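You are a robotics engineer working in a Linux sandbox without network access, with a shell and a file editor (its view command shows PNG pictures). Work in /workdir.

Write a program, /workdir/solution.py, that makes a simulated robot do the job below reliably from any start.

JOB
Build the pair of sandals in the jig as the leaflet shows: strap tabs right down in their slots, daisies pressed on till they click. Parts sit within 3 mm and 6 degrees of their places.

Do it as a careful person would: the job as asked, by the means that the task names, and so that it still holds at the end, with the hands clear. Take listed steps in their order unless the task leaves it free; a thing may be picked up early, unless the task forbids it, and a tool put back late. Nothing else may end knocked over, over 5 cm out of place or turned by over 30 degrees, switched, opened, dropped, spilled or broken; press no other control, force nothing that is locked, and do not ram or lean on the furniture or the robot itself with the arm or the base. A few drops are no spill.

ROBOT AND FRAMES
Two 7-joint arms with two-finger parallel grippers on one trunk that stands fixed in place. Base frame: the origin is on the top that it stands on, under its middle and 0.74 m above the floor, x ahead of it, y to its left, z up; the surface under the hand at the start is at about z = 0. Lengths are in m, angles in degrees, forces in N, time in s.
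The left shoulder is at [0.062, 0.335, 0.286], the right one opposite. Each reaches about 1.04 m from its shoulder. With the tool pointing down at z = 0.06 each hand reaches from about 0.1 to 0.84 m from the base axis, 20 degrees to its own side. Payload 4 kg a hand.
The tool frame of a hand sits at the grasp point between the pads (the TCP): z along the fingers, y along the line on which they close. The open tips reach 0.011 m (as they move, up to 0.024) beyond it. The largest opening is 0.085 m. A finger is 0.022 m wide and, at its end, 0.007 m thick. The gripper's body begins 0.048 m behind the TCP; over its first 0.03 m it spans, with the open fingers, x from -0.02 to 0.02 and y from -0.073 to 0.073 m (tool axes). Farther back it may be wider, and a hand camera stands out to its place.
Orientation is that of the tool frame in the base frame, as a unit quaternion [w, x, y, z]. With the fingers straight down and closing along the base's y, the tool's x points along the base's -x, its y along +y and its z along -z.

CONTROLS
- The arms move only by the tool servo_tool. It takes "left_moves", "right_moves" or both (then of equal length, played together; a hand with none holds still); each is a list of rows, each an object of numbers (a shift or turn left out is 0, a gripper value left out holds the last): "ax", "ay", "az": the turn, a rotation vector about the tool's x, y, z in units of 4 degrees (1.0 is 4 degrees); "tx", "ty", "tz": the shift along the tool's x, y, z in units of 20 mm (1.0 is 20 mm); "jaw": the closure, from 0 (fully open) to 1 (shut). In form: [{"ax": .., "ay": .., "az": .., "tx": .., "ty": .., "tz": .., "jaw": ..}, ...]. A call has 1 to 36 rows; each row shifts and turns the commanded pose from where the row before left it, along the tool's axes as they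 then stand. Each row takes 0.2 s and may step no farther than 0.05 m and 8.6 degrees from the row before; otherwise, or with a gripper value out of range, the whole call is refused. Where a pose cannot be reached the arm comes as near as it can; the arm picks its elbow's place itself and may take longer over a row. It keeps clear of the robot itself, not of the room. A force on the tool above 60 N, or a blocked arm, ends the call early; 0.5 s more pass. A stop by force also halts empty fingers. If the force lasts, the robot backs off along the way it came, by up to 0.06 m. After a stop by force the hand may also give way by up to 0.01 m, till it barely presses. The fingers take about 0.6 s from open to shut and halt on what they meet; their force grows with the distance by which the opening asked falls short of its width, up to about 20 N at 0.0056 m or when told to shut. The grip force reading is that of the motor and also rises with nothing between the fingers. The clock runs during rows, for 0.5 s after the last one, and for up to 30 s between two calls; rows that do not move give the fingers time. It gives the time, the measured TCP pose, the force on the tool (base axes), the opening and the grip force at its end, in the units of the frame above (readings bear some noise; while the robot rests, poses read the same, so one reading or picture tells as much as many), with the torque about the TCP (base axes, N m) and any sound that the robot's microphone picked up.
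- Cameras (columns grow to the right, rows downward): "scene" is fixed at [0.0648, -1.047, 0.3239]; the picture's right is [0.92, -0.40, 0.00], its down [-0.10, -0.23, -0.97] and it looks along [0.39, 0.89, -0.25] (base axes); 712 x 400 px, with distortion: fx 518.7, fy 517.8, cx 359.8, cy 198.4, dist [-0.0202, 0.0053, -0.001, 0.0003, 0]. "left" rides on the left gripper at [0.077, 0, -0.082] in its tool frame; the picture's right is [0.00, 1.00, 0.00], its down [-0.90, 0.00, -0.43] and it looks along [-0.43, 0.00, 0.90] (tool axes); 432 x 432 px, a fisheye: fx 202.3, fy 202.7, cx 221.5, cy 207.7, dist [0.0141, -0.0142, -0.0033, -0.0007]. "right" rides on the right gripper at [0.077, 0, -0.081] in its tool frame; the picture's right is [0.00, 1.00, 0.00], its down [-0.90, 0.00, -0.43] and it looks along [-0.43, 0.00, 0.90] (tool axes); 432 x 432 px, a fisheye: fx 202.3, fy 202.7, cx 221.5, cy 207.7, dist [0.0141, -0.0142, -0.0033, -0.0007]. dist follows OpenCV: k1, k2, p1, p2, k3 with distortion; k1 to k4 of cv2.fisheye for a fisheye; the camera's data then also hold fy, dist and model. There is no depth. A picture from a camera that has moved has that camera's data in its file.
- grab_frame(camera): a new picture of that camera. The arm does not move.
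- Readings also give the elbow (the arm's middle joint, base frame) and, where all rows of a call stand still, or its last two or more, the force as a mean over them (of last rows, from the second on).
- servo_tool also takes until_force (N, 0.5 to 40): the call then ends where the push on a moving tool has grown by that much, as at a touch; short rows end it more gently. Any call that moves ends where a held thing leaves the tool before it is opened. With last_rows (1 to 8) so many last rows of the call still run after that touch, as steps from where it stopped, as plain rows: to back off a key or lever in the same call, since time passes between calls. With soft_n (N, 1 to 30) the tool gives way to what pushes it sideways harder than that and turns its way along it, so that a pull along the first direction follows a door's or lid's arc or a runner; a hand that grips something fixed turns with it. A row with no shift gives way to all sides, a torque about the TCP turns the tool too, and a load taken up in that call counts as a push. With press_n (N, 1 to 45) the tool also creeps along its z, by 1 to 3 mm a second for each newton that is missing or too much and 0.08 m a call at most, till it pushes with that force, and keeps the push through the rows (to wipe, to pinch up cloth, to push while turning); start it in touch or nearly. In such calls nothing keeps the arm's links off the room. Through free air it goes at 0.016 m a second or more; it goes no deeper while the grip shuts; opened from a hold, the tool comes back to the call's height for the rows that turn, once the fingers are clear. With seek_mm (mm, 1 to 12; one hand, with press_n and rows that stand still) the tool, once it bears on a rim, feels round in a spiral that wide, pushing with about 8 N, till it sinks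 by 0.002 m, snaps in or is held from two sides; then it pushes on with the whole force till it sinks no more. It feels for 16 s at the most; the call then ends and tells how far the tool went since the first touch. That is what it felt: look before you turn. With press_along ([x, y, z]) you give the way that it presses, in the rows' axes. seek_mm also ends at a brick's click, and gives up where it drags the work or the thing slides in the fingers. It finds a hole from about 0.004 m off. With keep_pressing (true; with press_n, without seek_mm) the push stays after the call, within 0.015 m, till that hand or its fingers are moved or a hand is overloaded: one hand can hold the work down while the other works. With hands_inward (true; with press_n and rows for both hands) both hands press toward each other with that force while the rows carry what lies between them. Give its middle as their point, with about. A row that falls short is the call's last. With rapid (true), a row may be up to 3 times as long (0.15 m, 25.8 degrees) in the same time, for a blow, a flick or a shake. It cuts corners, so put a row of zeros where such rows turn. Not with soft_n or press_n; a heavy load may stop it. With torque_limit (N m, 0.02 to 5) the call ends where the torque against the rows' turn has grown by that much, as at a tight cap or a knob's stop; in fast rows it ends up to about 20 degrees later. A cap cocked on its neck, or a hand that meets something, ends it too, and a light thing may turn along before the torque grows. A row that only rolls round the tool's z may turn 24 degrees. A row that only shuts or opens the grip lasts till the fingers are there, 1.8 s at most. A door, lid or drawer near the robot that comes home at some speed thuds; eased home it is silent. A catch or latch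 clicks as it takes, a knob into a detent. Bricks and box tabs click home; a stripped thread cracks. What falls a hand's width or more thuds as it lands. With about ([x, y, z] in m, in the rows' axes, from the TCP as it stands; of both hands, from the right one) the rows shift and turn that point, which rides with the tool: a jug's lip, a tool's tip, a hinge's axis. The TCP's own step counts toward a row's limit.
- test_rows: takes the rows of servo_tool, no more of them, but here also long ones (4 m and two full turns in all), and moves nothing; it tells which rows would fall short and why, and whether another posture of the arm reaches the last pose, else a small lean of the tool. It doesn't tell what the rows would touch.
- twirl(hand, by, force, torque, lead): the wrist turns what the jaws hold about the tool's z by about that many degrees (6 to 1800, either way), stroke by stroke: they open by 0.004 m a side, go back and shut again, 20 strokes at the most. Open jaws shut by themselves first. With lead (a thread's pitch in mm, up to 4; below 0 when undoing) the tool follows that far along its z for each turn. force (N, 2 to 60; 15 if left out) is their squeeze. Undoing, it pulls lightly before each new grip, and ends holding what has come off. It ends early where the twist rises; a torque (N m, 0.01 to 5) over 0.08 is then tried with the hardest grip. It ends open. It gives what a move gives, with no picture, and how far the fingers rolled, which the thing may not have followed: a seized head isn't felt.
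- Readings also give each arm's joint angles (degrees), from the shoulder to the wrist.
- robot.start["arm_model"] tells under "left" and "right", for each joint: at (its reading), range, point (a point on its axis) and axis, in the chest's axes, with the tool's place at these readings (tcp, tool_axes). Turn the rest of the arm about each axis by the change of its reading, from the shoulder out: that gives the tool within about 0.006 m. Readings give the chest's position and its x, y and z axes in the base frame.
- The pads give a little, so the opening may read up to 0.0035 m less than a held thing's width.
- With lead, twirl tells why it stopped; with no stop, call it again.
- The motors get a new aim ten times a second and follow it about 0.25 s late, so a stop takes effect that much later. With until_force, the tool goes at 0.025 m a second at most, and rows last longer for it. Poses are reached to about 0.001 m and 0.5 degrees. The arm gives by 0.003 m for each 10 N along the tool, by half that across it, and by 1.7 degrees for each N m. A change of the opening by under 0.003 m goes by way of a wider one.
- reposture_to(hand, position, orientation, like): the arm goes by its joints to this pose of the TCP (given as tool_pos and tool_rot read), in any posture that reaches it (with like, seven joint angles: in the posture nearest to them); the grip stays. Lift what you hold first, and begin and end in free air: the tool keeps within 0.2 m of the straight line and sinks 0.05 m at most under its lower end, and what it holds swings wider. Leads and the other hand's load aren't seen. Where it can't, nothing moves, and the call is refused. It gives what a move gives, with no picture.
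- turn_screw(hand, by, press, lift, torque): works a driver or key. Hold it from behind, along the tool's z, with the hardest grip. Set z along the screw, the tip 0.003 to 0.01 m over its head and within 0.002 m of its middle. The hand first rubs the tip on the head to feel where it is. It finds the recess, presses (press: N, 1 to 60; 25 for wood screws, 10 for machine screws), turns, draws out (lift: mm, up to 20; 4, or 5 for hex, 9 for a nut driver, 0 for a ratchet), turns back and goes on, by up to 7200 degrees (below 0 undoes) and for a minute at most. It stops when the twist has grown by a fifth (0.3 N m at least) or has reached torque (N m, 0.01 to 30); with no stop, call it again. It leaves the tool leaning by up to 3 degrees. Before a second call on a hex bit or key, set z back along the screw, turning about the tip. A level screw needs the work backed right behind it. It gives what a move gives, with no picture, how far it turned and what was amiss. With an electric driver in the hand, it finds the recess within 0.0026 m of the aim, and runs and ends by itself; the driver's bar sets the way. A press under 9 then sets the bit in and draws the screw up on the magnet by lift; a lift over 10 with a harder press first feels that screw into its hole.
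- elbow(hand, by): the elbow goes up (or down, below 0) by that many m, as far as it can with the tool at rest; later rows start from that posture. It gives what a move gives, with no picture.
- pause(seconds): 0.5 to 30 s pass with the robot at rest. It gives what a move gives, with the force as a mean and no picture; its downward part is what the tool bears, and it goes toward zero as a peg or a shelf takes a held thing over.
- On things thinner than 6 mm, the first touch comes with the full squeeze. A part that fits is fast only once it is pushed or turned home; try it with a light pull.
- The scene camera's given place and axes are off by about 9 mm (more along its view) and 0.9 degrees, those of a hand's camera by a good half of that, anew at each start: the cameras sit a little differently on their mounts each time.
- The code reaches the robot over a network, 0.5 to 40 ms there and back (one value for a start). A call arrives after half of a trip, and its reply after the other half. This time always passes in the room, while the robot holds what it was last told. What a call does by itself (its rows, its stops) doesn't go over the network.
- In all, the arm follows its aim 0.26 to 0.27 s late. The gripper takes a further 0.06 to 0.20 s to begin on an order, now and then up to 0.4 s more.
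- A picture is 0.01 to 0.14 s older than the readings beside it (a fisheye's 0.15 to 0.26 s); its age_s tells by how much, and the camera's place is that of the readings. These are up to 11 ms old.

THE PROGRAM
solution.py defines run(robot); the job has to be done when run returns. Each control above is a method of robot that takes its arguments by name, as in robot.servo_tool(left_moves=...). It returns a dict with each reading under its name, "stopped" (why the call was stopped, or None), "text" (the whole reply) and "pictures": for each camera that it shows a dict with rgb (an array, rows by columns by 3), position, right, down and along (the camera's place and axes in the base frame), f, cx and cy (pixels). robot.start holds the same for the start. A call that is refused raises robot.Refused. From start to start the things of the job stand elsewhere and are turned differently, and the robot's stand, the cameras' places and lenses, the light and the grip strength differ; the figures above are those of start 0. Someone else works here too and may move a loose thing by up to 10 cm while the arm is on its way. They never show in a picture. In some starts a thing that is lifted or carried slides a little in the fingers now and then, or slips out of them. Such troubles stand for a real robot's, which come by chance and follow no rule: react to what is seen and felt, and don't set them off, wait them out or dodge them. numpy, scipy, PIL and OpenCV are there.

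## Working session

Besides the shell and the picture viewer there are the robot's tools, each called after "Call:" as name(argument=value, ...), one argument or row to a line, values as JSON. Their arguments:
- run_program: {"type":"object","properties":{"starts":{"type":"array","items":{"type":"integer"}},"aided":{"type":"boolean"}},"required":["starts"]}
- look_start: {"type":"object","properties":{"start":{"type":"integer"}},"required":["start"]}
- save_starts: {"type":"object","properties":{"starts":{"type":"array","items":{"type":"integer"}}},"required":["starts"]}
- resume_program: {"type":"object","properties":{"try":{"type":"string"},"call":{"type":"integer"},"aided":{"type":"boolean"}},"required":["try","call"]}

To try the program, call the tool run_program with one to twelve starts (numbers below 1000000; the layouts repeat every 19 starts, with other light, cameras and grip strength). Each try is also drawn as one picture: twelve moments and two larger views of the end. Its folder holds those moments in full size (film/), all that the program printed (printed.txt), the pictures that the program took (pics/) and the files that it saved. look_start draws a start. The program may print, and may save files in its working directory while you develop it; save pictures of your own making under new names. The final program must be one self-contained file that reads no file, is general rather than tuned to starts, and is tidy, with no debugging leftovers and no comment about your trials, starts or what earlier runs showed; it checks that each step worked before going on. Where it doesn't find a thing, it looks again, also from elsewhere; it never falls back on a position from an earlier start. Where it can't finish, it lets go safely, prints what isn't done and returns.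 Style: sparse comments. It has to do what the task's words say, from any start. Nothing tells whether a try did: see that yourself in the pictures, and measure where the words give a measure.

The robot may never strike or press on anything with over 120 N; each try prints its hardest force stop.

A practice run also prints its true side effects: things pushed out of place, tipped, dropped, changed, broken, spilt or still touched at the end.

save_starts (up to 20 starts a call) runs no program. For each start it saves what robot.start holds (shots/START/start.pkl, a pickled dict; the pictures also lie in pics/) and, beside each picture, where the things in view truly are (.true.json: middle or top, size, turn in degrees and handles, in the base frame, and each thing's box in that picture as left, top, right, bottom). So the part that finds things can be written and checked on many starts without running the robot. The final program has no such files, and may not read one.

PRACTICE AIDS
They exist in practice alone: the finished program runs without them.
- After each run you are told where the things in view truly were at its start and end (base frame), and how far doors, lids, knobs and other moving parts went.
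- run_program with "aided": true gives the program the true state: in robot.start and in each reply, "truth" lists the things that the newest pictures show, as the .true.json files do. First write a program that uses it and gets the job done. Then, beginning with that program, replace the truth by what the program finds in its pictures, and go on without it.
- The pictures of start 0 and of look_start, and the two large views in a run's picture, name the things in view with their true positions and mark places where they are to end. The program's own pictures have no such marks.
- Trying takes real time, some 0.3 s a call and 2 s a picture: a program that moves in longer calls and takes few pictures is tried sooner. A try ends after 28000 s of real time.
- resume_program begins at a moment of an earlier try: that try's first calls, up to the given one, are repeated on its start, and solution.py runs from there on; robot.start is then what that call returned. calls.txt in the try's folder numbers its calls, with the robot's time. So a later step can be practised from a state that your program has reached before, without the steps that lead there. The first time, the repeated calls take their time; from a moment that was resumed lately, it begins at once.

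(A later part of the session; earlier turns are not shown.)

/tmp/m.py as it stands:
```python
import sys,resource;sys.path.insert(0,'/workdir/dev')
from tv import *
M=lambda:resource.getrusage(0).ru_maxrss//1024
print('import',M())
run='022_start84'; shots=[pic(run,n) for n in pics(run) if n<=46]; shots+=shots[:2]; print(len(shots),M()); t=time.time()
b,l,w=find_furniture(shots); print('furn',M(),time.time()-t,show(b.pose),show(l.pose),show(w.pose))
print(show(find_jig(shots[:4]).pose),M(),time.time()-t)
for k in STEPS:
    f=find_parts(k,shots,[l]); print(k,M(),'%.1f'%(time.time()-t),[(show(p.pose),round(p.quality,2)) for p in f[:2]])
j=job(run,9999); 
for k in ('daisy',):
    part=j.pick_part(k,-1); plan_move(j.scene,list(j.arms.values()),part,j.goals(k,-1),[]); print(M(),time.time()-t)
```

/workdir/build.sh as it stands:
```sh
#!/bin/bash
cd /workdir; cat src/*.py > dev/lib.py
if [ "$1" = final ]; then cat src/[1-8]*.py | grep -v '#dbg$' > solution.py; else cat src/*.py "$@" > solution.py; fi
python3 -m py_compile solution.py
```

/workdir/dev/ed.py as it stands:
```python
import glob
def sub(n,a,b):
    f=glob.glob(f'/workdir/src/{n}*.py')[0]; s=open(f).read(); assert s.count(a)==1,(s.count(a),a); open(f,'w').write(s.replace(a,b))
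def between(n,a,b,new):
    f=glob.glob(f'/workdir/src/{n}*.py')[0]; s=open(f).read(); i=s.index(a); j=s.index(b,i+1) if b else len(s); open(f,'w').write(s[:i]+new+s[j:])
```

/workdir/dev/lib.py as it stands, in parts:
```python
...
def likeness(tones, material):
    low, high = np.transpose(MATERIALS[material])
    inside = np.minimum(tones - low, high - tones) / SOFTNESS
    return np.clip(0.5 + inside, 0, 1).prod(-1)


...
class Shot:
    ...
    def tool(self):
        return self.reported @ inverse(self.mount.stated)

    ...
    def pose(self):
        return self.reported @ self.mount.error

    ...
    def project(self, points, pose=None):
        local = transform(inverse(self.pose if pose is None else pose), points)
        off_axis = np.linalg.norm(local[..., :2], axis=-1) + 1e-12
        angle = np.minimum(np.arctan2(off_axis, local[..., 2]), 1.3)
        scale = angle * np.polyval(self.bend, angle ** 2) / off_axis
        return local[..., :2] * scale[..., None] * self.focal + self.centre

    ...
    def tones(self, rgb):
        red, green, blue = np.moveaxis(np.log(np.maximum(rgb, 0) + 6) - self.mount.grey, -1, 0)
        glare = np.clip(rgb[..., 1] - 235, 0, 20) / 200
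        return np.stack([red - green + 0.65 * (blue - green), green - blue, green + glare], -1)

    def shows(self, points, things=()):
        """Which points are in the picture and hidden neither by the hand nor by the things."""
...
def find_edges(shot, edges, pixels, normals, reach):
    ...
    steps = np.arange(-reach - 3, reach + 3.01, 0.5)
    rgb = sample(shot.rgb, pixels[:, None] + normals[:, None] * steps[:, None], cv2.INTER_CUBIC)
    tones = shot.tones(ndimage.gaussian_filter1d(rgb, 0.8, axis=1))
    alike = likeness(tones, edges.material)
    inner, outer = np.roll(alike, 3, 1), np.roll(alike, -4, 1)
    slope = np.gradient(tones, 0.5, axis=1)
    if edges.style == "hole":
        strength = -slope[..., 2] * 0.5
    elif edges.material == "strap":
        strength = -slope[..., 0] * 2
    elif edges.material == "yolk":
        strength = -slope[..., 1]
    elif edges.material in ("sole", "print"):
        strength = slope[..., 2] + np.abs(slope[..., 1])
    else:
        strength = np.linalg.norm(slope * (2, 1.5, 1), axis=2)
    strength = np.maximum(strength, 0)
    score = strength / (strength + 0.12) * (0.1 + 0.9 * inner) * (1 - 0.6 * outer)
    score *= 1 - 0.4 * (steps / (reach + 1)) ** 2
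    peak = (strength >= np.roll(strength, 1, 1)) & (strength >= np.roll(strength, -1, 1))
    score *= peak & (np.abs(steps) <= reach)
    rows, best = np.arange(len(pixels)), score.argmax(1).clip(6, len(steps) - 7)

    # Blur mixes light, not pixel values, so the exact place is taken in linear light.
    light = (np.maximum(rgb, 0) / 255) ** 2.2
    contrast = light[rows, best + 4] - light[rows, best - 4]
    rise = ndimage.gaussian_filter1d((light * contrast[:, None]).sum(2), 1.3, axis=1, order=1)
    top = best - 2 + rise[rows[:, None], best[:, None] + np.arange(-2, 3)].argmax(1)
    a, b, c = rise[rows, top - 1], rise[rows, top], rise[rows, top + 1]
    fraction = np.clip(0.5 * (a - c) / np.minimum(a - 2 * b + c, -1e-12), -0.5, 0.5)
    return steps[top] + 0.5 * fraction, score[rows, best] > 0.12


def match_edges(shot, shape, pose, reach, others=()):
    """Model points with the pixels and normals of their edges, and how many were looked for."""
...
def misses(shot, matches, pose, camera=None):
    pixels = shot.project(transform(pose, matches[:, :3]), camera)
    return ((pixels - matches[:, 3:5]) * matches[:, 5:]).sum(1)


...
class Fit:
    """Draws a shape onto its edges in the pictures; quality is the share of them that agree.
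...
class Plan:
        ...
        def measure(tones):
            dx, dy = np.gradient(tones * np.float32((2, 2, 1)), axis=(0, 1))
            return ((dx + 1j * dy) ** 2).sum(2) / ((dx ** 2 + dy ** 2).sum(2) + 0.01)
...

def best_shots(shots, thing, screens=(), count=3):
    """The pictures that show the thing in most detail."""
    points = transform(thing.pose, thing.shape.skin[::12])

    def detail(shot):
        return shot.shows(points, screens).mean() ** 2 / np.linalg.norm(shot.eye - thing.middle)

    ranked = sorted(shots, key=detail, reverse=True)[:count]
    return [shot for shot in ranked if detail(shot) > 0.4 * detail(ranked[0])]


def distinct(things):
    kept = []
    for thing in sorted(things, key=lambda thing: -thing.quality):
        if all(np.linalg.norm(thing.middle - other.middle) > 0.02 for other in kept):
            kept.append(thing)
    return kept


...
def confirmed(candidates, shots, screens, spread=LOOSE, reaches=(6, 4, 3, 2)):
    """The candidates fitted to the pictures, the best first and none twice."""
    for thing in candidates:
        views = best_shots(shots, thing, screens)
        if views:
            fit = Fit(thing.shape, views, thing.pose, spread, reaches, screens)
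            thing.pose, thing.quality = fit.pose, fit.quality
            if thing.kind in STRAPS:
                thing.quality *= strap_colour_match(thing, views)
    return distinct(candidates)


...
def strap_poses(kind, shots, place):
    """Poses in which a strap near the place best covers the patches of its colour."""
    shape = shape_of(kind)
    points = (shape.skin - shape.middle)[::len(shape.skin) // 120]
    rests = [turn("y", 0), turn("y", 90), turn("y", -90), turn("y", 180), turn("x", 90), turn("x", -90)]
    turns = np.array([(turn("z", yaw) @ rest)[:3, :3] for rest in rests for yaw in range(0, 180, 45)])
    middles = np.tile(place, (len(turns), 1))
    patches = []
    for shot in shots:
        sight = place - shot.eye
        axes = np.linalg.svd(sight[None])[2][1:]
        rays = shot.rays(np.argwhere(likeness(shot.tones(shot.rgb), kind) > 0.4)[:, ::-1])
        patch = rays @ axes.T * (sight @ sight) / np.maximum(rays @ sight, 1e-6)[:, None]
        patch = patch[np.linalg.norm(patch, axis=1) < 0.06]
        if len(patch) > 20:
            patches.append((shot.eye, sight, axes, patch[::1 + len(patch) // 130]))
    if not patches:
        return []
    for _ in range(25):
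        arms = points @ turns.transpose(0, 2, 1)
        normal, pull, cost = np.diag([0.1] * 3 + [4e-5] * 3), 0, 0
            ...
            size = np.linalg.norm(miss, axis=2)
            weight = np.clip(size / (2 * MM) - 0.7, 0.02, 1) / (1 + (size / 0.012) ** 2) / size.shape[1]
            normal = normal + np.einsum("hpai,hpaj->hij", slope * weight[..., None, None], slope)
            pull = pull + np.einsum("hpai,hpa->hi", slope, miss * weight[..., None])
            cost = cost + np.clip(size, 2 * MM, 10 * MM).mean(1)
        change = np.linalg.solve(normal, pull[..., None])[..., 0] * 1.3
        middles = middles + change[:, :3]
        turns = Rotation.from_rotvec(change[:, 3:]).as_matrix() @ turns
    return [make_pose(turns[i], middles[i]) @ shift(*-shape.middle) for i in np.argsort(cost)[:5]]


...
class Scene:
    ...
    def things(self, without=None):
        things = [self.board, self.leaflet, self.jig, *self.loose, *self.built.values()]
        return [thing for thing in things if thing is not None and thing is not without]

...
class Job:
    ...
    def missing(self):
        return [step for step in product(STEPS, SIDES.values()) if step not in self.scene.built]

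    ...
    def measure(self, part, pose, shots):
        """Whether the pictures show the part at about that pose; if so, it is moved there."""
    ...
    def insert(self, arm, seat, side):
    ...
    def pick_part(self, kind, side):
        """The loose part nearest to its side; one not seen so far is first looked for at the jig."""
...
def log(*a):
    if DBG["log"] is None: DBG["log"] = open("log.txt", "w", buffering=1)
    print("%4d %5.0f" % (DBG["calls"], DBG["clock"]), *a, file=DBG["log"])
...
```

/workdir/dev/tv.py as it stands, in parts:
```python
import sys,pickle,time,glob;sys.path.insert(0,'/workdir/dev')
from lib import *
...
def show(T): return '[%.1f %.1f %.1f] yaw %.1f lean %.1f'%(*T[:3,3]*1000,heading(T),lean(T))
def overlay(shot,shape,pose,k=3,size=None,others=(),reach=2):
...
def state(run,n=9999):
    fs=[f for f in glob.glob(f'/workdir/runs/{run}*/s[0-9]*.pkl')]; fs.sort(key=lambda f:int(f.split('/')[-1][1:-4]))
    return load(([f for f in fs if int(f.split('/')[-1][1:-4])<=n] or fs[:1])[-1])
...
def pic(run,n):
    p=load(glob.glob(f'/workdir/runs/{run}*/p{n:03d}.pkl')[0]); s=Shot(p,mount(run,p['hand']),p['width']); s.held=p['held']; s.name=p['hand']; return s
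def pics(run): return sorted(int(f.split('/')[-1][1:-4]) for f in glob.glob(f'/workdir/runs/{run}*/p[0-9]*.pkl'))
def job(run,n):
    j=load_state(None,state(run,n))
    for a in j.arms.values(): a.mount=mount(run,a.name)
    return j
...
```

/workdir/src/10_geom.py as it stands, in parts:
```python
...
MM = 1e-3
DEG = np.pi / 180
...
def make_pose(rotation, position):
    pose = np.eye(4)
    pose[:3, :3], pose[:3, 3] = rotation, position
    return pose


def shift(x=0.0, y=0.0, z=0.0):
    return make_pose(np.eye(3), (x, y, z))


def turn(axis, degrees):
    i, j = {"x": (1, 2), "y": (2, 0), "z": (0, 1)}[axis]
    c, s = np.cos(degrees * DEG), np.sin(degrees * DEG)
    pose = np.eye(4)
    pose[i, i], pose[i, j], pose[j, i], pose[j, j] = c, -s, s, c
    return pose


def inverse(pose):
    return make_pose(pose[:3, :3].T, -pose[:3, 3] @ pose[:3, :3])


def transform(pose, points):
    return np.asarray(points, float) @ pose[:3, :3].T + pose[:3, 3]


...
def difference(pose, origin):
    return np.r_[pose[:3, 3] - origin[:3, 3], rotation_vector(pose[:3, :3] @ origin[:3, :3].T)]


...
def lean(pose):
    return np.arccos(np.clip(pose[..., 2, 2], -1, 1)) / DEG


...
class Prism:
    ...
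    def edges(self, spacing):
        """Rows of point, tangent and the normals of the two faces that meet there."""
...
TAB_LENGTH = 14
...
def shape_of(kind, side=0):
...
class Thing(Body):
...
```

View /workdir/v/a.png

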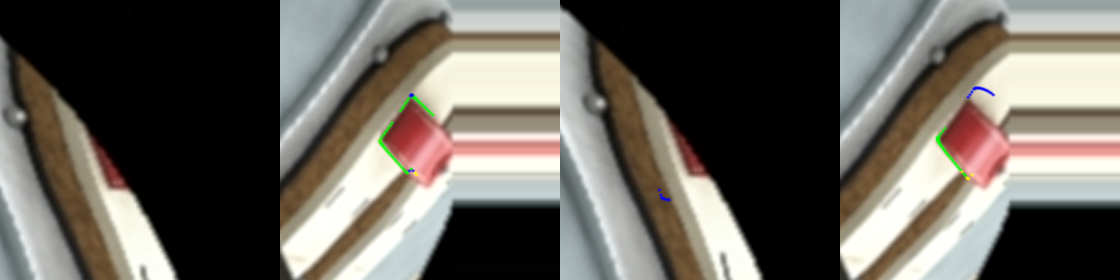

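```bash
cd /workdir && cat > /tmp/e.py <<'E'
import sys;sys.path.insert(0,'/workdir/dev')
from ed import *
between('30','''    points = (shape.skin - shape.middle)[::len''','''    middles = np.tile''','''    whole = shape.skin[::len(shape.skin) // 120]
    tabs_hidden = np.maximum(whole, (-1, -1, TAB_LENGTH * MM))
    rests = [(tabs_hidden, "y", 0), (whole, "x", 90), (whole, "x", -90),
             *((whole, "y", tilt) for tilt in (0, 90, 180, 270))]
    points, turns = map(np.array, zip(*(
        (skin - shape.middle, (turn("z", yaw) @ turn(axis, tilt))[:3, :3])
        for skin, axis, tilt in rests for yaw in range(0, 180, 45))))
''')
sub('30','np.argsort(cost)[:5]','np.argsort(cost)[:6]')
between('30','def best_shots(','def distinct(','''def share_seen(shot, thing, screens):
    return shot.shows(transform(thing.pose, thing.shape.skin[::12]), screens).mean()


def best_shots(shots, thing, screens=(), count=3):
    """The pictures that show the thing in most detail."""
    details = [share_seen(shot, thing, screens) ** 2 / np.linalg.norm(shot.eye - thing.middle)
               for shot in shots]
    return [shots[i] for i in np.argsort(details)[::-1][:count] if details[i] > 0.4 * max(details)]


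''')
sub('30','''            thing.pose, thing.quality = fit.pose, fit.quality
''','''            thing.pose = fit.pose
            seen = sum(share_seen(view, thing, screens) for view in views)
            thing.quality = fit.quality * min(1, seen / 0.8)
''')
E
python3 /tmp/e.py && ./build.sh && cat > dev/straps.py <<'E'
import sys,re;sys.path.insert(0,'/workdir/dev')
from tv import *
V=lambda s:np.array(s.split(),float); lib.note=lambda *a:None
for run in sys.argv[1:]:
    for l in open(glob.glob(f'/workdir/runs/{run}*/log.txt')[0]):
        m=re.search(r'^ *(\d+) .* locate (\w+ strap) \[(.*?)\] yaw (\S+) lean (\S+) d \[(.*?)\] q (\S+)',l)
        if not m: continue
        n=int(m[1]); j=job(run,n); kind,side=j.missing()[0]; part=j.pick_part(kind,side)
        if n-state(run,n)['calls']>16: continue
        shots=[pic(run,k) for k in pics(run) if k<=n][-2:]; t=time.time(); old=lean(part.pose),part.quality
        ok=j.measure(part,part.pose,shots)
        print(run[-2:],n,kind[:3],'survey lean %.0f q%.2f'%old,'| was',m[5],m[7],'now',ok,'%.1f %.2f'%(lean(part.pose),part.quality),'%.1fs'%(time.time()-t),'' if np.linalg.norm(V(m[3])-part.pose[:3,3]*1e3)<2 else 'CHANGED')
E
(python3 dev/straps.py 018_start8{0,2} 018_start9{5,6,7,8} > /tmp/o1 & python3 dev/straps.py 022_start8{4,5,6,7} 022_start9{1,2,4} > /tmp/o2; wait); cat /tmp/o1 /tmp/o2;  ./L 022_start84 590 635 | cut -c1-200
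```

```text
80 264 toe survey lean 90 q0.33 | was 90.0 0.76 now True 90.0 0.76 0.8s 
80 326 toe survey lean 30 q0.46 | was 1.4 0.76 now True 1.4 0.76 0.7s 
80 362 ins survey lean 1 q0.77 | was 1.0 0.83 now True 1.0 0.83 0.8s 
80 397 ins survey lean 1 q0.73 | was 0.6 0.76 now True 0.6 0.76 0.8s 
82 331 toe survey lean 5 q0.63 | was 0.9 0.79 now True 0.9 0.79 0.7s 
82 368 toe survey lean 2 q0.60 | was 3.7 0.56 now True 3.7 0.56 0.7s 
82 407 ins survey lean 150 q0.45 | was 2.2 0.79 now True 2.4 0.79 0.7s 
82 442 ins survey lean 1 q0.66 | was 0.5 0.75 now True 0.5 0.75 0.8s 
95 313 toe survey lean 69 q0.53 | was 0.7 0.69 now True 0.7 0.70 0.7s 
95 349 toe survey lean 11 q0.74 | was 5.1 0.77 now True 5.1 0.77 0.6s 
95 384 ins survey lean 1 q0.81 | was 0.5 0.76 now True 0.5 0.76 0.7s 
95 466 ins survey lean 91 q0.70 | was 89.8 0.83 now True 89.8 0.83 0.7s 
96 268 toe survey lean 3 q0.69 | was 1.2 0.65 now True 1.1 0.66 0.7s 
96 303 toe survey lean 7 q0.60 | was 0.8 0.70 now True 0.8 0.71 0.6s 
96 338 ins survey lean 179 q0.81 | was 179.1 0.70 now True 179.1 0.70 0.7s 
96 453 ins survey lean 1 q0.76 | was 0.5 0.72 now True 0.5 0.72 0.7s 
97 313 toe survey lean 8 q0.65 | was 2.7 0.72 now True 2.9 0.72 0.7s 
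97 349 toe survey lean 8 q0.74 | was 8.0 0.78 now True 8.0 0.78 0.7s 
97 388 ins survey lean 4 q0.60 | was 0.1 0.75 now True 0.2 0.75 0.8s 
97 423 ins survey lean 1 q0.79 | was 0.2 0.82 now True 0.2 0.82 0.8s 
98 291 toe survey lean 8 q0.79 | was 9.1 0.83 now True 9.1 0.83 0.8s 
98 331 toe survey lean 0 q0.79 | was 0.2 0.78 now True 0.2 0.78 0.7s 
98 370 ins survey lean 1 q0.75 | was 0.7 0.81 now True 0.7 0.80 0.9s 
98 405 ins survey lean 93 q0.70 | was 89.9 0.78 now True 89.9 0.78 0.8s 
84 295 toe survey lean 2 q0.67 | was 1.5 0.67 now True 1.5 0.67 0.8s 
84 332 toe survey lean 151 q0.44 | was 90.8 0.56 now True 90.8 0.56 0.7s 
84 452 ins survey lean 2 q0.73 | was 1.4 0.72 now True 1.3 0.72 0.8s 
84 493 ins survey lean 92 q0.70 | was 88.8 0.74 now True 88.6 0.75 0.8s 
85 303 toe survey lean 8 q0.77 | was 9.0 0.73 now True 8.9 0.72 0.7s 
85 343 toe survey lean 0 q0.68 | was 1.1 0.84 now True 1.1 0.84 0.7s 
85 380 ins survey lean 90 q0.71 | was 89.6 0.72 now True 89.6 0.72 0.8s 
85 450 ins survey lean 89 q0.71 | was 88.8 0.76 now True 88.8 0.76 0.8s 
86 312 toe survey lean 90 q0.73 | was 90.6 0.82 now True 90.6 0.82 0.7s 
86 392 toe survey lean 84 q0.46 | was 2.1 0.79 now True 1.8 0.79 0.7s 
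86 428 ins survey lean 13 q0.55 | was 0.2 0.82 now True 0.4 0.82 0.7s 
86 465 ins survey lean 2 q0.77 | was 0.6 0.78 now True 0.5 0.78 0.7s 
87 273 toe survey lean 1 q0.76 | was 1.8 0.74 now True 1.9 0.74 0.7s 
87 311 toe survey lean 12 q0.74 | was 11.8 0.83 now True 11.5 0.83 0.6s 
87 351 ins survey lean 1 q0.85 | was 0.5 0.86 now True 0.5 0.86 0.7s 
87 388 ins survey lean 1 q0.80 | was 0.4 0.80 now True 0.4 0.80 0.7s 
91 279 toe survey lean 68 q0.51 | was 5.0 0.71 now True 4.4 0.71 0.7s 
91 320 toe survey lean 46 q0.56 | was 1.4 0.63 now True 1.4 0.63 0.7s 
91 357 ins survey lean 0 q0.73 | was 1.4 0.68 now True 1.4 0.68 0.8s 
91 401 ins survey lean 92 q0.78 | was 88.9 0.73 now True 88.9 0.73 0.8s 
92 279 toe survey lean 9 q0.75 | was 8.4 0.76 now True 8.4 0.76 0.7s 
92 317 toe survey lean 88 q0.40 | was 0.5 0.76 now True 0.5 0.76 0.7s 
92 353 ins survey lean 3 q0.73 | was 0.7 0.70 now True 0.6 0.71 0.8s 
92 390 ins survey lean 1 q0.78 | was 0.7 0.78 now True 0.7 0.78 0.8s 
94 275 toe survey lean 56 q0.60 | was 7.3 0.73 now True 7.3 0.73 0.8s 
94 316 toe survey lean 30 q0.48 | was 0.6 0.73 now True 0.7 0.73 0.7s 
94 354 ins survey lean 0 q0.70 | was 1.5 0.68 now True 1.5 0.69 0.8s 
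94 398 ins survey lean 174 q0.80 | was 176.8 0.70 now True 176.8 0.70 0.8s 
 591 959 locate daisy [533.3 -432.3 0.4] yaw -4.0 lean 0.0 d [ 0.6 -0.6 0.3 -1.1 -4.9 -0.8] q 0.88
 591 959 plan r0/15(0.7) r0/15(0.6) 6
 595 966 hover daisy [533.4 -432.3 0.4] yaw -4.3 lean 0.2 d [ 0.1 0. 0. 0.2 0.1 -0.2] q 0.90
 598 973 width 0.0284 0.027 off 0.4 0.4
 600 975 grip [ 0.1 0.1 0. -0.1 -0. 0.1] q 0.70
 602 980 . right 19 err 1.9 0.9 [ 335.5 -216.5 139.2] F [-0.1 -0.4 -0.3] w 0.2 heard: thud stopped in row 19: the held thing left the tool
 602 980 SETBACK the daisy slipped out of the fingers
 609 986 locate daisy [332.5 -217.9 10.0] yaw 89.1 lean 0.0 d [0. 0. 0. 0.1 0.4 0. ] q 0.00
 609 986 sightings [('[242.7 -829.9 3.8] yaw 16.8 lean 2.4', '0.70'), ('[386.8 -281.6 14.5] yaw 24.2 lean 24.5', '0.55'), ('[499.2 -151.0 41.1] yaw -145.1 lean 177.7', '0.26')]
 615 1005 locate daisy [242.7 -829.9 3.8] yaw 16.8 lean 0.0 d [ 0. 0. 0. -1.6 -1.8 -0. ] q 0.00
 621 1014 locate daisy [387.4 -280.9 17.3] yaw 22.9 lean 34.6 d [ 0.6 0.7 2.8 10. 0. -1.4] q 0.83
 621 1014 plan r35/20(1.4) r0/15(0.9) 8
 625 1019 hover daisy [387.1 -280.4 17.4] yaw 22.7 lean 34.6 d [-0.3 0.5 0. 0. 0. -0.2] q 0.87
 628 1026 width 0.0283 0.027 off 0.8 -0.0
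 630 1028 grip [ 0.2 0. 0. -0. -0. 0. ] q 0.68
 633 1042 . right UNWIND err 0.8 0.3 [ 419.3 -292.9 219.7] F [0.2 0.3 0.7] w 28.3 
```

```bash
cd /workdir && cat > /tmp/p.py <<'E'
import sys;sys.path.insert(0,'/workdir/dev')
from tv import *
ims=[]
for run,n in (('022_start84',332),('018_start82',368),('022_start91',320),('022_start91',357)):
    j=job(run,n); sc=j.scene; part=j.pick_part(*j.missing()[0])
    shots=[pic(run,k) for k in pics(run) if k<=n][-2:]; row=[]
    for s in shots:
        c=tuple(map(float,s.project(part.middle))); T=s.tones(s.rgb)
        for im in (s.rgb[...,::-1],np.dstack([likeness(T,'instep strap'),likeness(T,'strap')*.4,likeness(T,'toe strap')])*255):
            row.append(cv2.resize(cv2.getRectSubPix(im.astype(np.uint8),(130,130),c),None,fx=2,fy=2))
    ims.append(np.hstack(row))
    for P in strap_poses(part.kind,shots,part.middle):
        t=confirmed([Thing(part.kind,P)],shots,sc.things(part))[0]; print(run,show(P),'->',show(t.pose),'%.2f'%t.quality)
cv2.imwrite('/workdir/v/a.png',np.vstack(ims))
E
python3 /tmp/p.py
```

```text
022_start84 [454.2 -361.9 26.9] yaw -21.6 lean 86.7 -> [452.4 -360.0 35.8] yaw -20.4 lean 91.7 0.39
022_start84 [454.1 -402.2 33.2] yaw 24.3 lean 97.4 -> [455.6 -395.7 32.9] yaw 4.6 lean 92.9 0.51
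022_start84 [451.0 -401.5 28.5] yaw -160.0 lean 92.0 -> [452.5 -399.5 27.4] yaw -172.6 lean 90.8 0.56
022_start84 [454.7 -361.9 34.2] yaw 161.1 lean 94.7 -> [448.7 -363.3 32.7] yaw 167.7 lean 84.8 0.40
022_start84 [453.9 -362.0 29.4] yaw -20.1 lean 93.2 -> [448.8 -362.7 32.9] yaw -12.6 lean 86.0 0.39
022_start84 [452.9 -402.0 27.9] yaw 19.2 lean 90.2 -> [451.9 -401.7 27.3] yaw 10.0 lean 94.4 0.52
018_start82 [571.3 -473.3 1.9] yaw -44.5 lean 7.4 -> [573.7 -470.8 1.1] yaw -45.0 lean 3.8 0.55
018_start82 [570.8 -469.2 2.7] yaw -44.1 lean 4.0 -> [573.6 -470.3 1.0] yaw -45.4 lean 3.7 0.56
018_start82 [572.0 -468.7 1.3] yaw 133.3 lean 1.9 -> [573.9 -470.7 1.1] yaw 135.1 lean 4.1 0.54
018_start82 [571.5 -467.6 1.0] yaw 134.4 lean 3.0 -> [573.9 -470.5 1.0] yaw 134.9 lean 4.3 0.54
018_start82 [572.0 -469.4 2.5] yaw 130.3 lean 0.9 -> [573.7 -470.8 0.8] yaw 134.9 lean 4.1 0.55
018_start82 [572.5 -468.6 2.7] yaw 131.9 lean 1.1 -> [573.9 -470.8 0.9] yaw 135.0 lean 4.3 0.55
022_start91 [568.6 -274.2 -0.3] yaw 44.2 lean 13.0 -> [572.0 -276.5 0.2] yaw 38.7 lean 1.2 0.62
022_start91 [568.9 -273.1 0.4] yaw 43.4 lean 15.8 -> [572.0 -276.6 0.2] yaw 38.6 lean 1.5 0.62
022_start91 [568.5 -274.7 1.5] yaw 43.2 lean 14.4 -> [572.0 -276.6 0.2] yaw 38.6 lean 1.5 0.62
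022_start91 [569.0 -274.3 1.4] yaw 42.3 lean 14.1 -> [572.0 -276.5 0.2] yaw 38.7 lean 1.4 0.63
022_start91 [571.7 -280.3 1.6] yaw -144.1 lean 10.3 -> [572.1 -276.7 0.2] yaw -141.5 lean 2.0 0.62
022_start91 [570.6 -274.2 2.5] yaw 36.3 lean 6.7 -> [572.0 -276.5 0.2] yaw 38.6 lean 1.2 0.62
022_start91 [580.7 235.1 0.7] yaw 108.8 lean 4.2 -> [579.3 239.7 -0.1] yaw 108.3 lean 1.4 0.68
022_start91 [580.3 237.9 0.9] yaw 105.3 lean 2.4 -> [579.3 239.7 -0.1] yaw 108.2 lean 1.5 0.68
022_start91 [580.0 234.8 1.6] yaw -71.6 lean 5.0 -> [579.3 239.6 -0.1] yaw -71.7 lean 1.3 0.67
022_start91 [580.0 238.3 1.0] yaw 104.5 lean 1.2 -> [579.3 239.7 -0.1] yaw 108.3 lean 1.4 0.68
022_start91 [581.3 236.8 1.3] yaw 108.3 lean 3.6 -> [579.3 239.6 -0.1] yaw 108.3 lean 1.4 0.68
022_start91 [580.9 238.2 2.4] yaw 104.8 lean 3.1 -> [579.3 239.6 -0.1] yaw 108.3 lean 1.4 0.68
```

View /workdir/v/a.png

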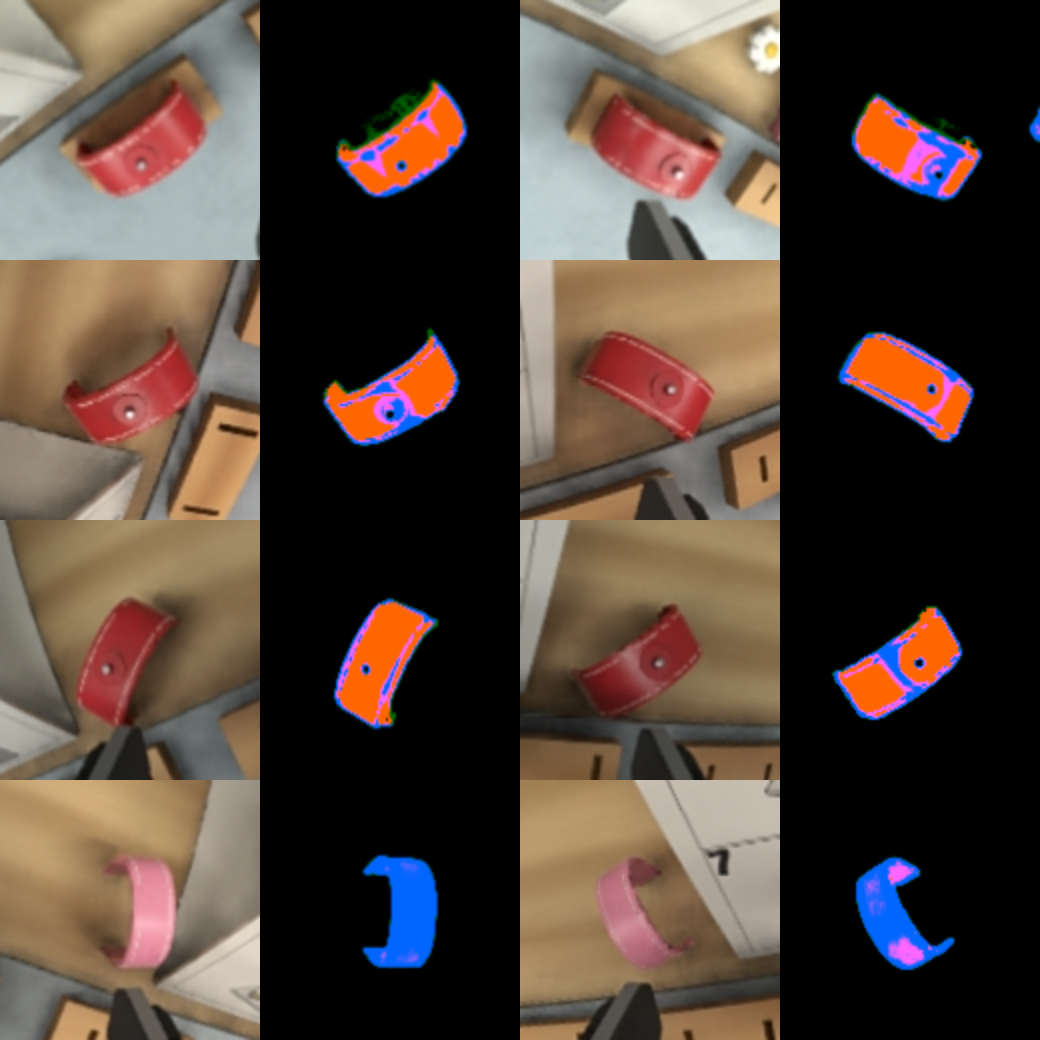

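```bash
cd /workdir && cat > /tmp/e.py <<'E'
import sys;sys.path.insert(0,'/workdir/dev')
from ed import *
sub('30','''        rays = shot.rays(np.argwhere(likeness(shot.tones(shot.rgb), kind) > 0.4)[:, ::-1])
''','''        own, glossy = (likeness(shot.tones(shot.rgb), name) > 0.4 for name in (kind, "strap"))
        rays = shot.rays(np.argwhere(ndimage.binary_closing(own, iterations=8) & glossy)[:, ::-1])
''')
sub('30','''    return [make_pose(turns[i], middles[i]) @ shift(*-shape.middle) for i in np.argsort(cost)[:6]]''','''    best = {*np.argsort(cost)[:3], *(4 * np.arange(len(rests)) + cost.reshape(-1, 4).argmin(1))}
    return [make_pose(turns[i], middles[i]) @ shift(*-shape.middle) for i in best]''')
E
python3 /tmp/e.py && ./build.sh && (python3 dev/straps.py 018_start8{0,2} 018_start9{5,6,7,8} > /tmp/o1 & python3 dev/straps.py 022_start8{4,5,6,7} 022_start9{1,2,4} > /tmp/o2; wait); cat /tmp/o1 /tmp/o2 | awk '($11-$15)^2>0.0005 || /CHANGED/ || $15<0.66'; python3 /tmp/m.py | grep strap
```

```text
82 368 toe survey lean 2 q0.60 | was 3.7 0.56 now True 4.1 0.55 1.0s 
84 332 toe survey lean 151 q0.44 | was 90.8 0.56 now True 3.5 0.84 0.9s CHANGED
91 320 toe survey lean 46 q0.56 | was 1.4 0.63 now True 1.5 0.63 0.9s 
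toe strap 324 34.5 [('[544.6 192.6 0.6] yaw -29.8 lean 2.3', np.float64(0.67)), ('[461.0 -378.0 11.7] yaw 0.2 lean 7.1', np.float64(0.52))]
instep strap 324 37.6 [('[538.0 105.4 -2.0] yaw 43.0 lean 2.1', np.float64(0.78)), ('[488.2 -489.1 12.6] yaw -5.4 lean 88.0', np.float64(0.77))]
```

```bash
cd /workdir && cat > /tmp/p.py <<'E'
import sys;sys.path.insert(0,'/workdir/dev')
from tv import *
ims=[]; lib.note=lambda *a:None
for run,n in (('018_start82',368),('022_start91',320),('022_start91',357)):
    j=job(run,n); sc=j.scene; part=j.pick_part(*j.missing()[0])
    shots=[pic(run,k) for k in pics(run) if k<=n][-2:]; j.measure(part,part.pose,shots)
    for s in shots:
        m,c=match_edges(s,part.shape,part.pose,2,sc.things(part)); e=misses(s,m,part.pose); print(run,len(m),c,e.mean(),e.std(),'alone',Fit(part.shape,[s],part.pose,others=sc.things(part)).quality)
    ims.append(np.vstack([overlay(s,part.shape,part.pose,5,(480,420),sc.things(part)) for s in shots]))
cv2.imwrite('/workdir/v/a.png',np.hstack(ims))
E
python3 /tmp/p.py
```

```text
018_start82 163 186 0.40030759533714555 0.7318287465010628 alone 0.6712711214468323
018_start82 158 163 0.5234742231975436 0.9029195411217275 alone 0.6197230998683854
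022_start91 132 153 0.37452886997844914 0.6586898066993625 alone 0.7346590437589806
022_start91 166 172 0.271318482512624 0.77930721791072 alone 0.6895735765740489
022_start91 171 176 0.26395873843219336 0.5314272450825182 alone 0.8252194664614766
022_start91 166 166 0.5602165985986794 0.7641240130407643 alone 0.7105100614969628
```

View /workdir/v/a.png

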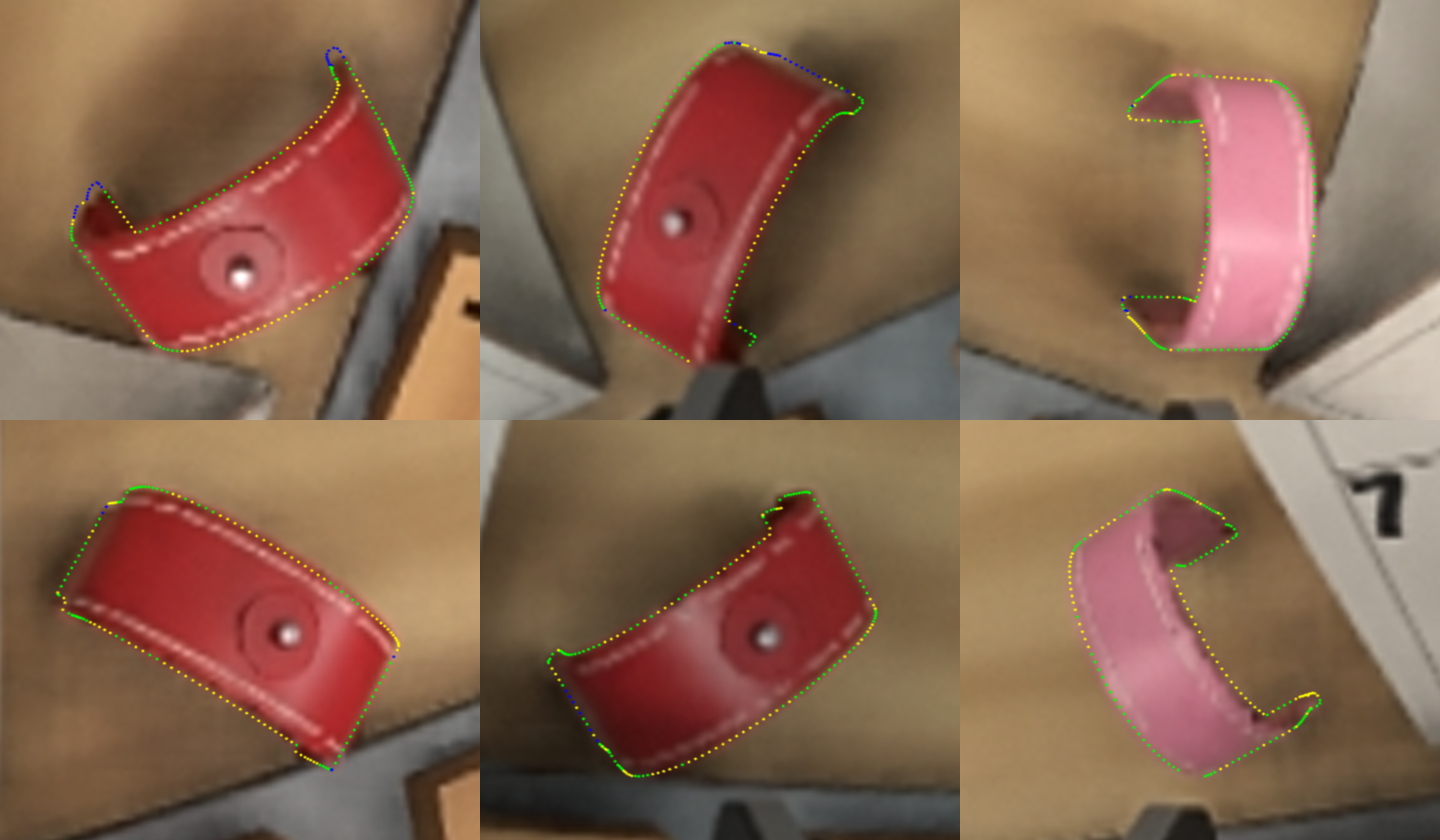

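```bash
cd /workdir && cat > dev/held.py <<'E'
import sys,re;sys.path.insert(0,'/workdir/dev')
from tv import *
from collections import defaultdict
Q=defaultdict(list)
for run in sys.argv[2:]:
    for n in pics(run):
        s=pic(run,n)
        if s.held and re.search(sys.argv[1],s.held[0]):
            kind,side,grip=s.held; pads=s.tool@shift(z=.014); depth,pitch=(0.05,0.2) if kind=='daisy' else (1.5,6)
            f=Fit(shape_of(kind,side),[s],s.tool@inverse(grip),np.array([3*MM,.4*MM,depth*MM,1.5*DEG,pitch*DEG,1.5*DEG]),(8,5,3,2),frame=pads)
            Q[kind].append(np.r_[f.quality,difference(inverse(s.tool)@f.pose,inverse(grip))*[1e3,1e3,1e3,57,57,57]])
for k,q in Q.items(): q=np.array(q); print(k,len(q),np.percentile(q[:,0],[0,5,20,50,90]),q[:,1:].mean(0),q[:,1:].std(0))
E
R="022_start84 022_start85 022_start86 022_start87 022_start91 022_start92 022_start94"; python3 dev/held.py strap $R; cat > /tmp/e.py <<'E'
import sys;sys.path.insert(0,'/workdir/dev')
from ed import *
sub('20','''    rise = ndimage''','''    if edges.material == "strap":
        contrast -= contrast.mean(1, keepdims=True)
    rise = ndimage''')
E
python3 /tmp/e.py && ./build.sh && python3 dev/held.py strap $R; (python3 dev/straps.py 018_start8{0,2} 018_start9{5,6,7,8} > /tmp/o1 & python3 dev/straps.py 022_start8{4,5,6,7} 022_start9{1,2,4} > /tmp/o2; wait); cat /tmp/o1 /tmp/o2 | awk '{printf "%s>%s(%s>%s)%s ", $11,$15,$10,$14,$17}'
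```

```text
toe strap 52 [0.27 0.64 0.72 0.76 0.84] [ 0.02  0.12  0.04 -0.15  0.16  0.05] [0.47 0.39 0.59 0.74 0.86 0.55]
instep strap 52 [0.59 0.61 0.7  0.77 0.85] [-0.18  0.02 -0.13 -0.03 -0.38 -0.01] [0.72 0.16 0.7  0.33 1.49 0.28]
toe strap 52 [0.26 0.59 0.68 0.72 0.78] [ 0.02  0.13 -0.01 -0.17  0.13  0.05] [0.51 0.37 0.6  0.75 0.94 0.55]
instep strap 52 [0.55 0.6  0.7  0.77 0.84] [-0.28  0.02 -0.21 -0.02 -0.56 -0.03] [0.82 0.16 0.82 0.28 1.66 0.31]
0.76>0.66(90.0>89.3) 0.76>0.71(1.4>1.6) 0.83>0.81(1.0>1.4) 0.76>0.80(0.6>0.2) 0.79>0.78(0.9>0.6) 0.56>0.57(3.7>5.8) 0.79>0.83(2.2>1.8) 0.75>0.73(0.5>1.8) 0.69>0.63(0.7>1.8) 0.77>0.77(5.1>7.1) 0.76>0.84(0.5>0.7) 0.83>0.83(89.8>89.4) 0.65>0.61(1.2>1.9) 0.70>0.63(0.8>2.1) 0.70>0.72(179.1>179.4) 0.72>0.81(0.5>0.6) 0.72>0.63(2.7>3.1) 0.78>0.69(8.0>8.1) 0.75>0.75(0.1>0.9) 0.82>0.77(0.2>0.2) 0.83>0.76(9.1>8.9) 0.78>0.74(0.2>0.1) 0.81>0.81(0.7>0.8) 0.78>0.81(89.9>89.8) 0.67>0.64(1.5>2.2) 0.56>0.77(90.8>3.6)CHANGED 0.72>0.88(1.4>0.5) 0.74>0.77(88.8>89.1) 0.73>0.62(9.0>5.9) 0.84>0.76(1.1>1.6) 0.72>0.76(89.6>90.0) 0.76>0.80(88.8>89.1) 0.82>0.66(90.6>92.6)CHANGED 0.79>0.73(2.1>4.2) 0.82>0.87(0.2>0.5) 0.78>0.88(0.6>0.7) 0.74>0.57(1.8>1.5) 0.83>0.83(11.8>11.6) 0.86>0.82(0.5>0.6) 0.80>0.88(0.4>0.4) 0.71>0.61(5.0>5.3)CHANGED 0.63>0.56(1.4>0.5) 0.68>0.73(1.4>1.2) 0.73>0.74(88.9>89.2) 0.76>0.73(8.4>8.7) 0.76>0.70(0.5>0.9) 0.70>0.72(0.7>0.6) 0.78>0.84(0.7>0.6) 0.73>0.65(7.3>7.9)CHANGED 0.73>0.66(0.6>1.1) 0.68>0.78(1.5>1.2) 0.70>0.75(176.8>175.8) 
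```

```bash
cd /workdir && ls src dev && wc -l src/* && grep -n "contrast" src/20_vision.py
```

```text
dev:
base0.py
cal0.pkl
cal0.py
cal1.py
cal5.pkl
cals.pkl
e1.py
e2.py
e3.py
e4.py
ed.py
furn.py
held.py
kin0.py
lib.py
mc.py
mc2.py
pre.py
raw.py
resume.py
sheet.py
straps.py
tv.py
vis.py
x.py
x1.py
x2.py

src:
10_geom.py
20_vision.py
30_find.py
40_arm.py
50_plan.py
60_work.py
70_task.py
90_dbg.py
  425 src/10_geom.py
  265 src/20_vision.py
  249 src/30_find.py
  165 src/40_arm.py
  187 src/50_plan.py
  267 src/60_work.py
  332 src/70_task.py
   57 src/90_dbg.py
 1947 total
180:    contrast = light[rows, best + 4] - light[rows, best - 4]
182:        contrast -= contrast.mean(1, keepdims=True)
183:    rise = ndimage.gaussian_filter1d((light * contrast[:, None]).sum(2), 1.3, axis=1, order=1)
```

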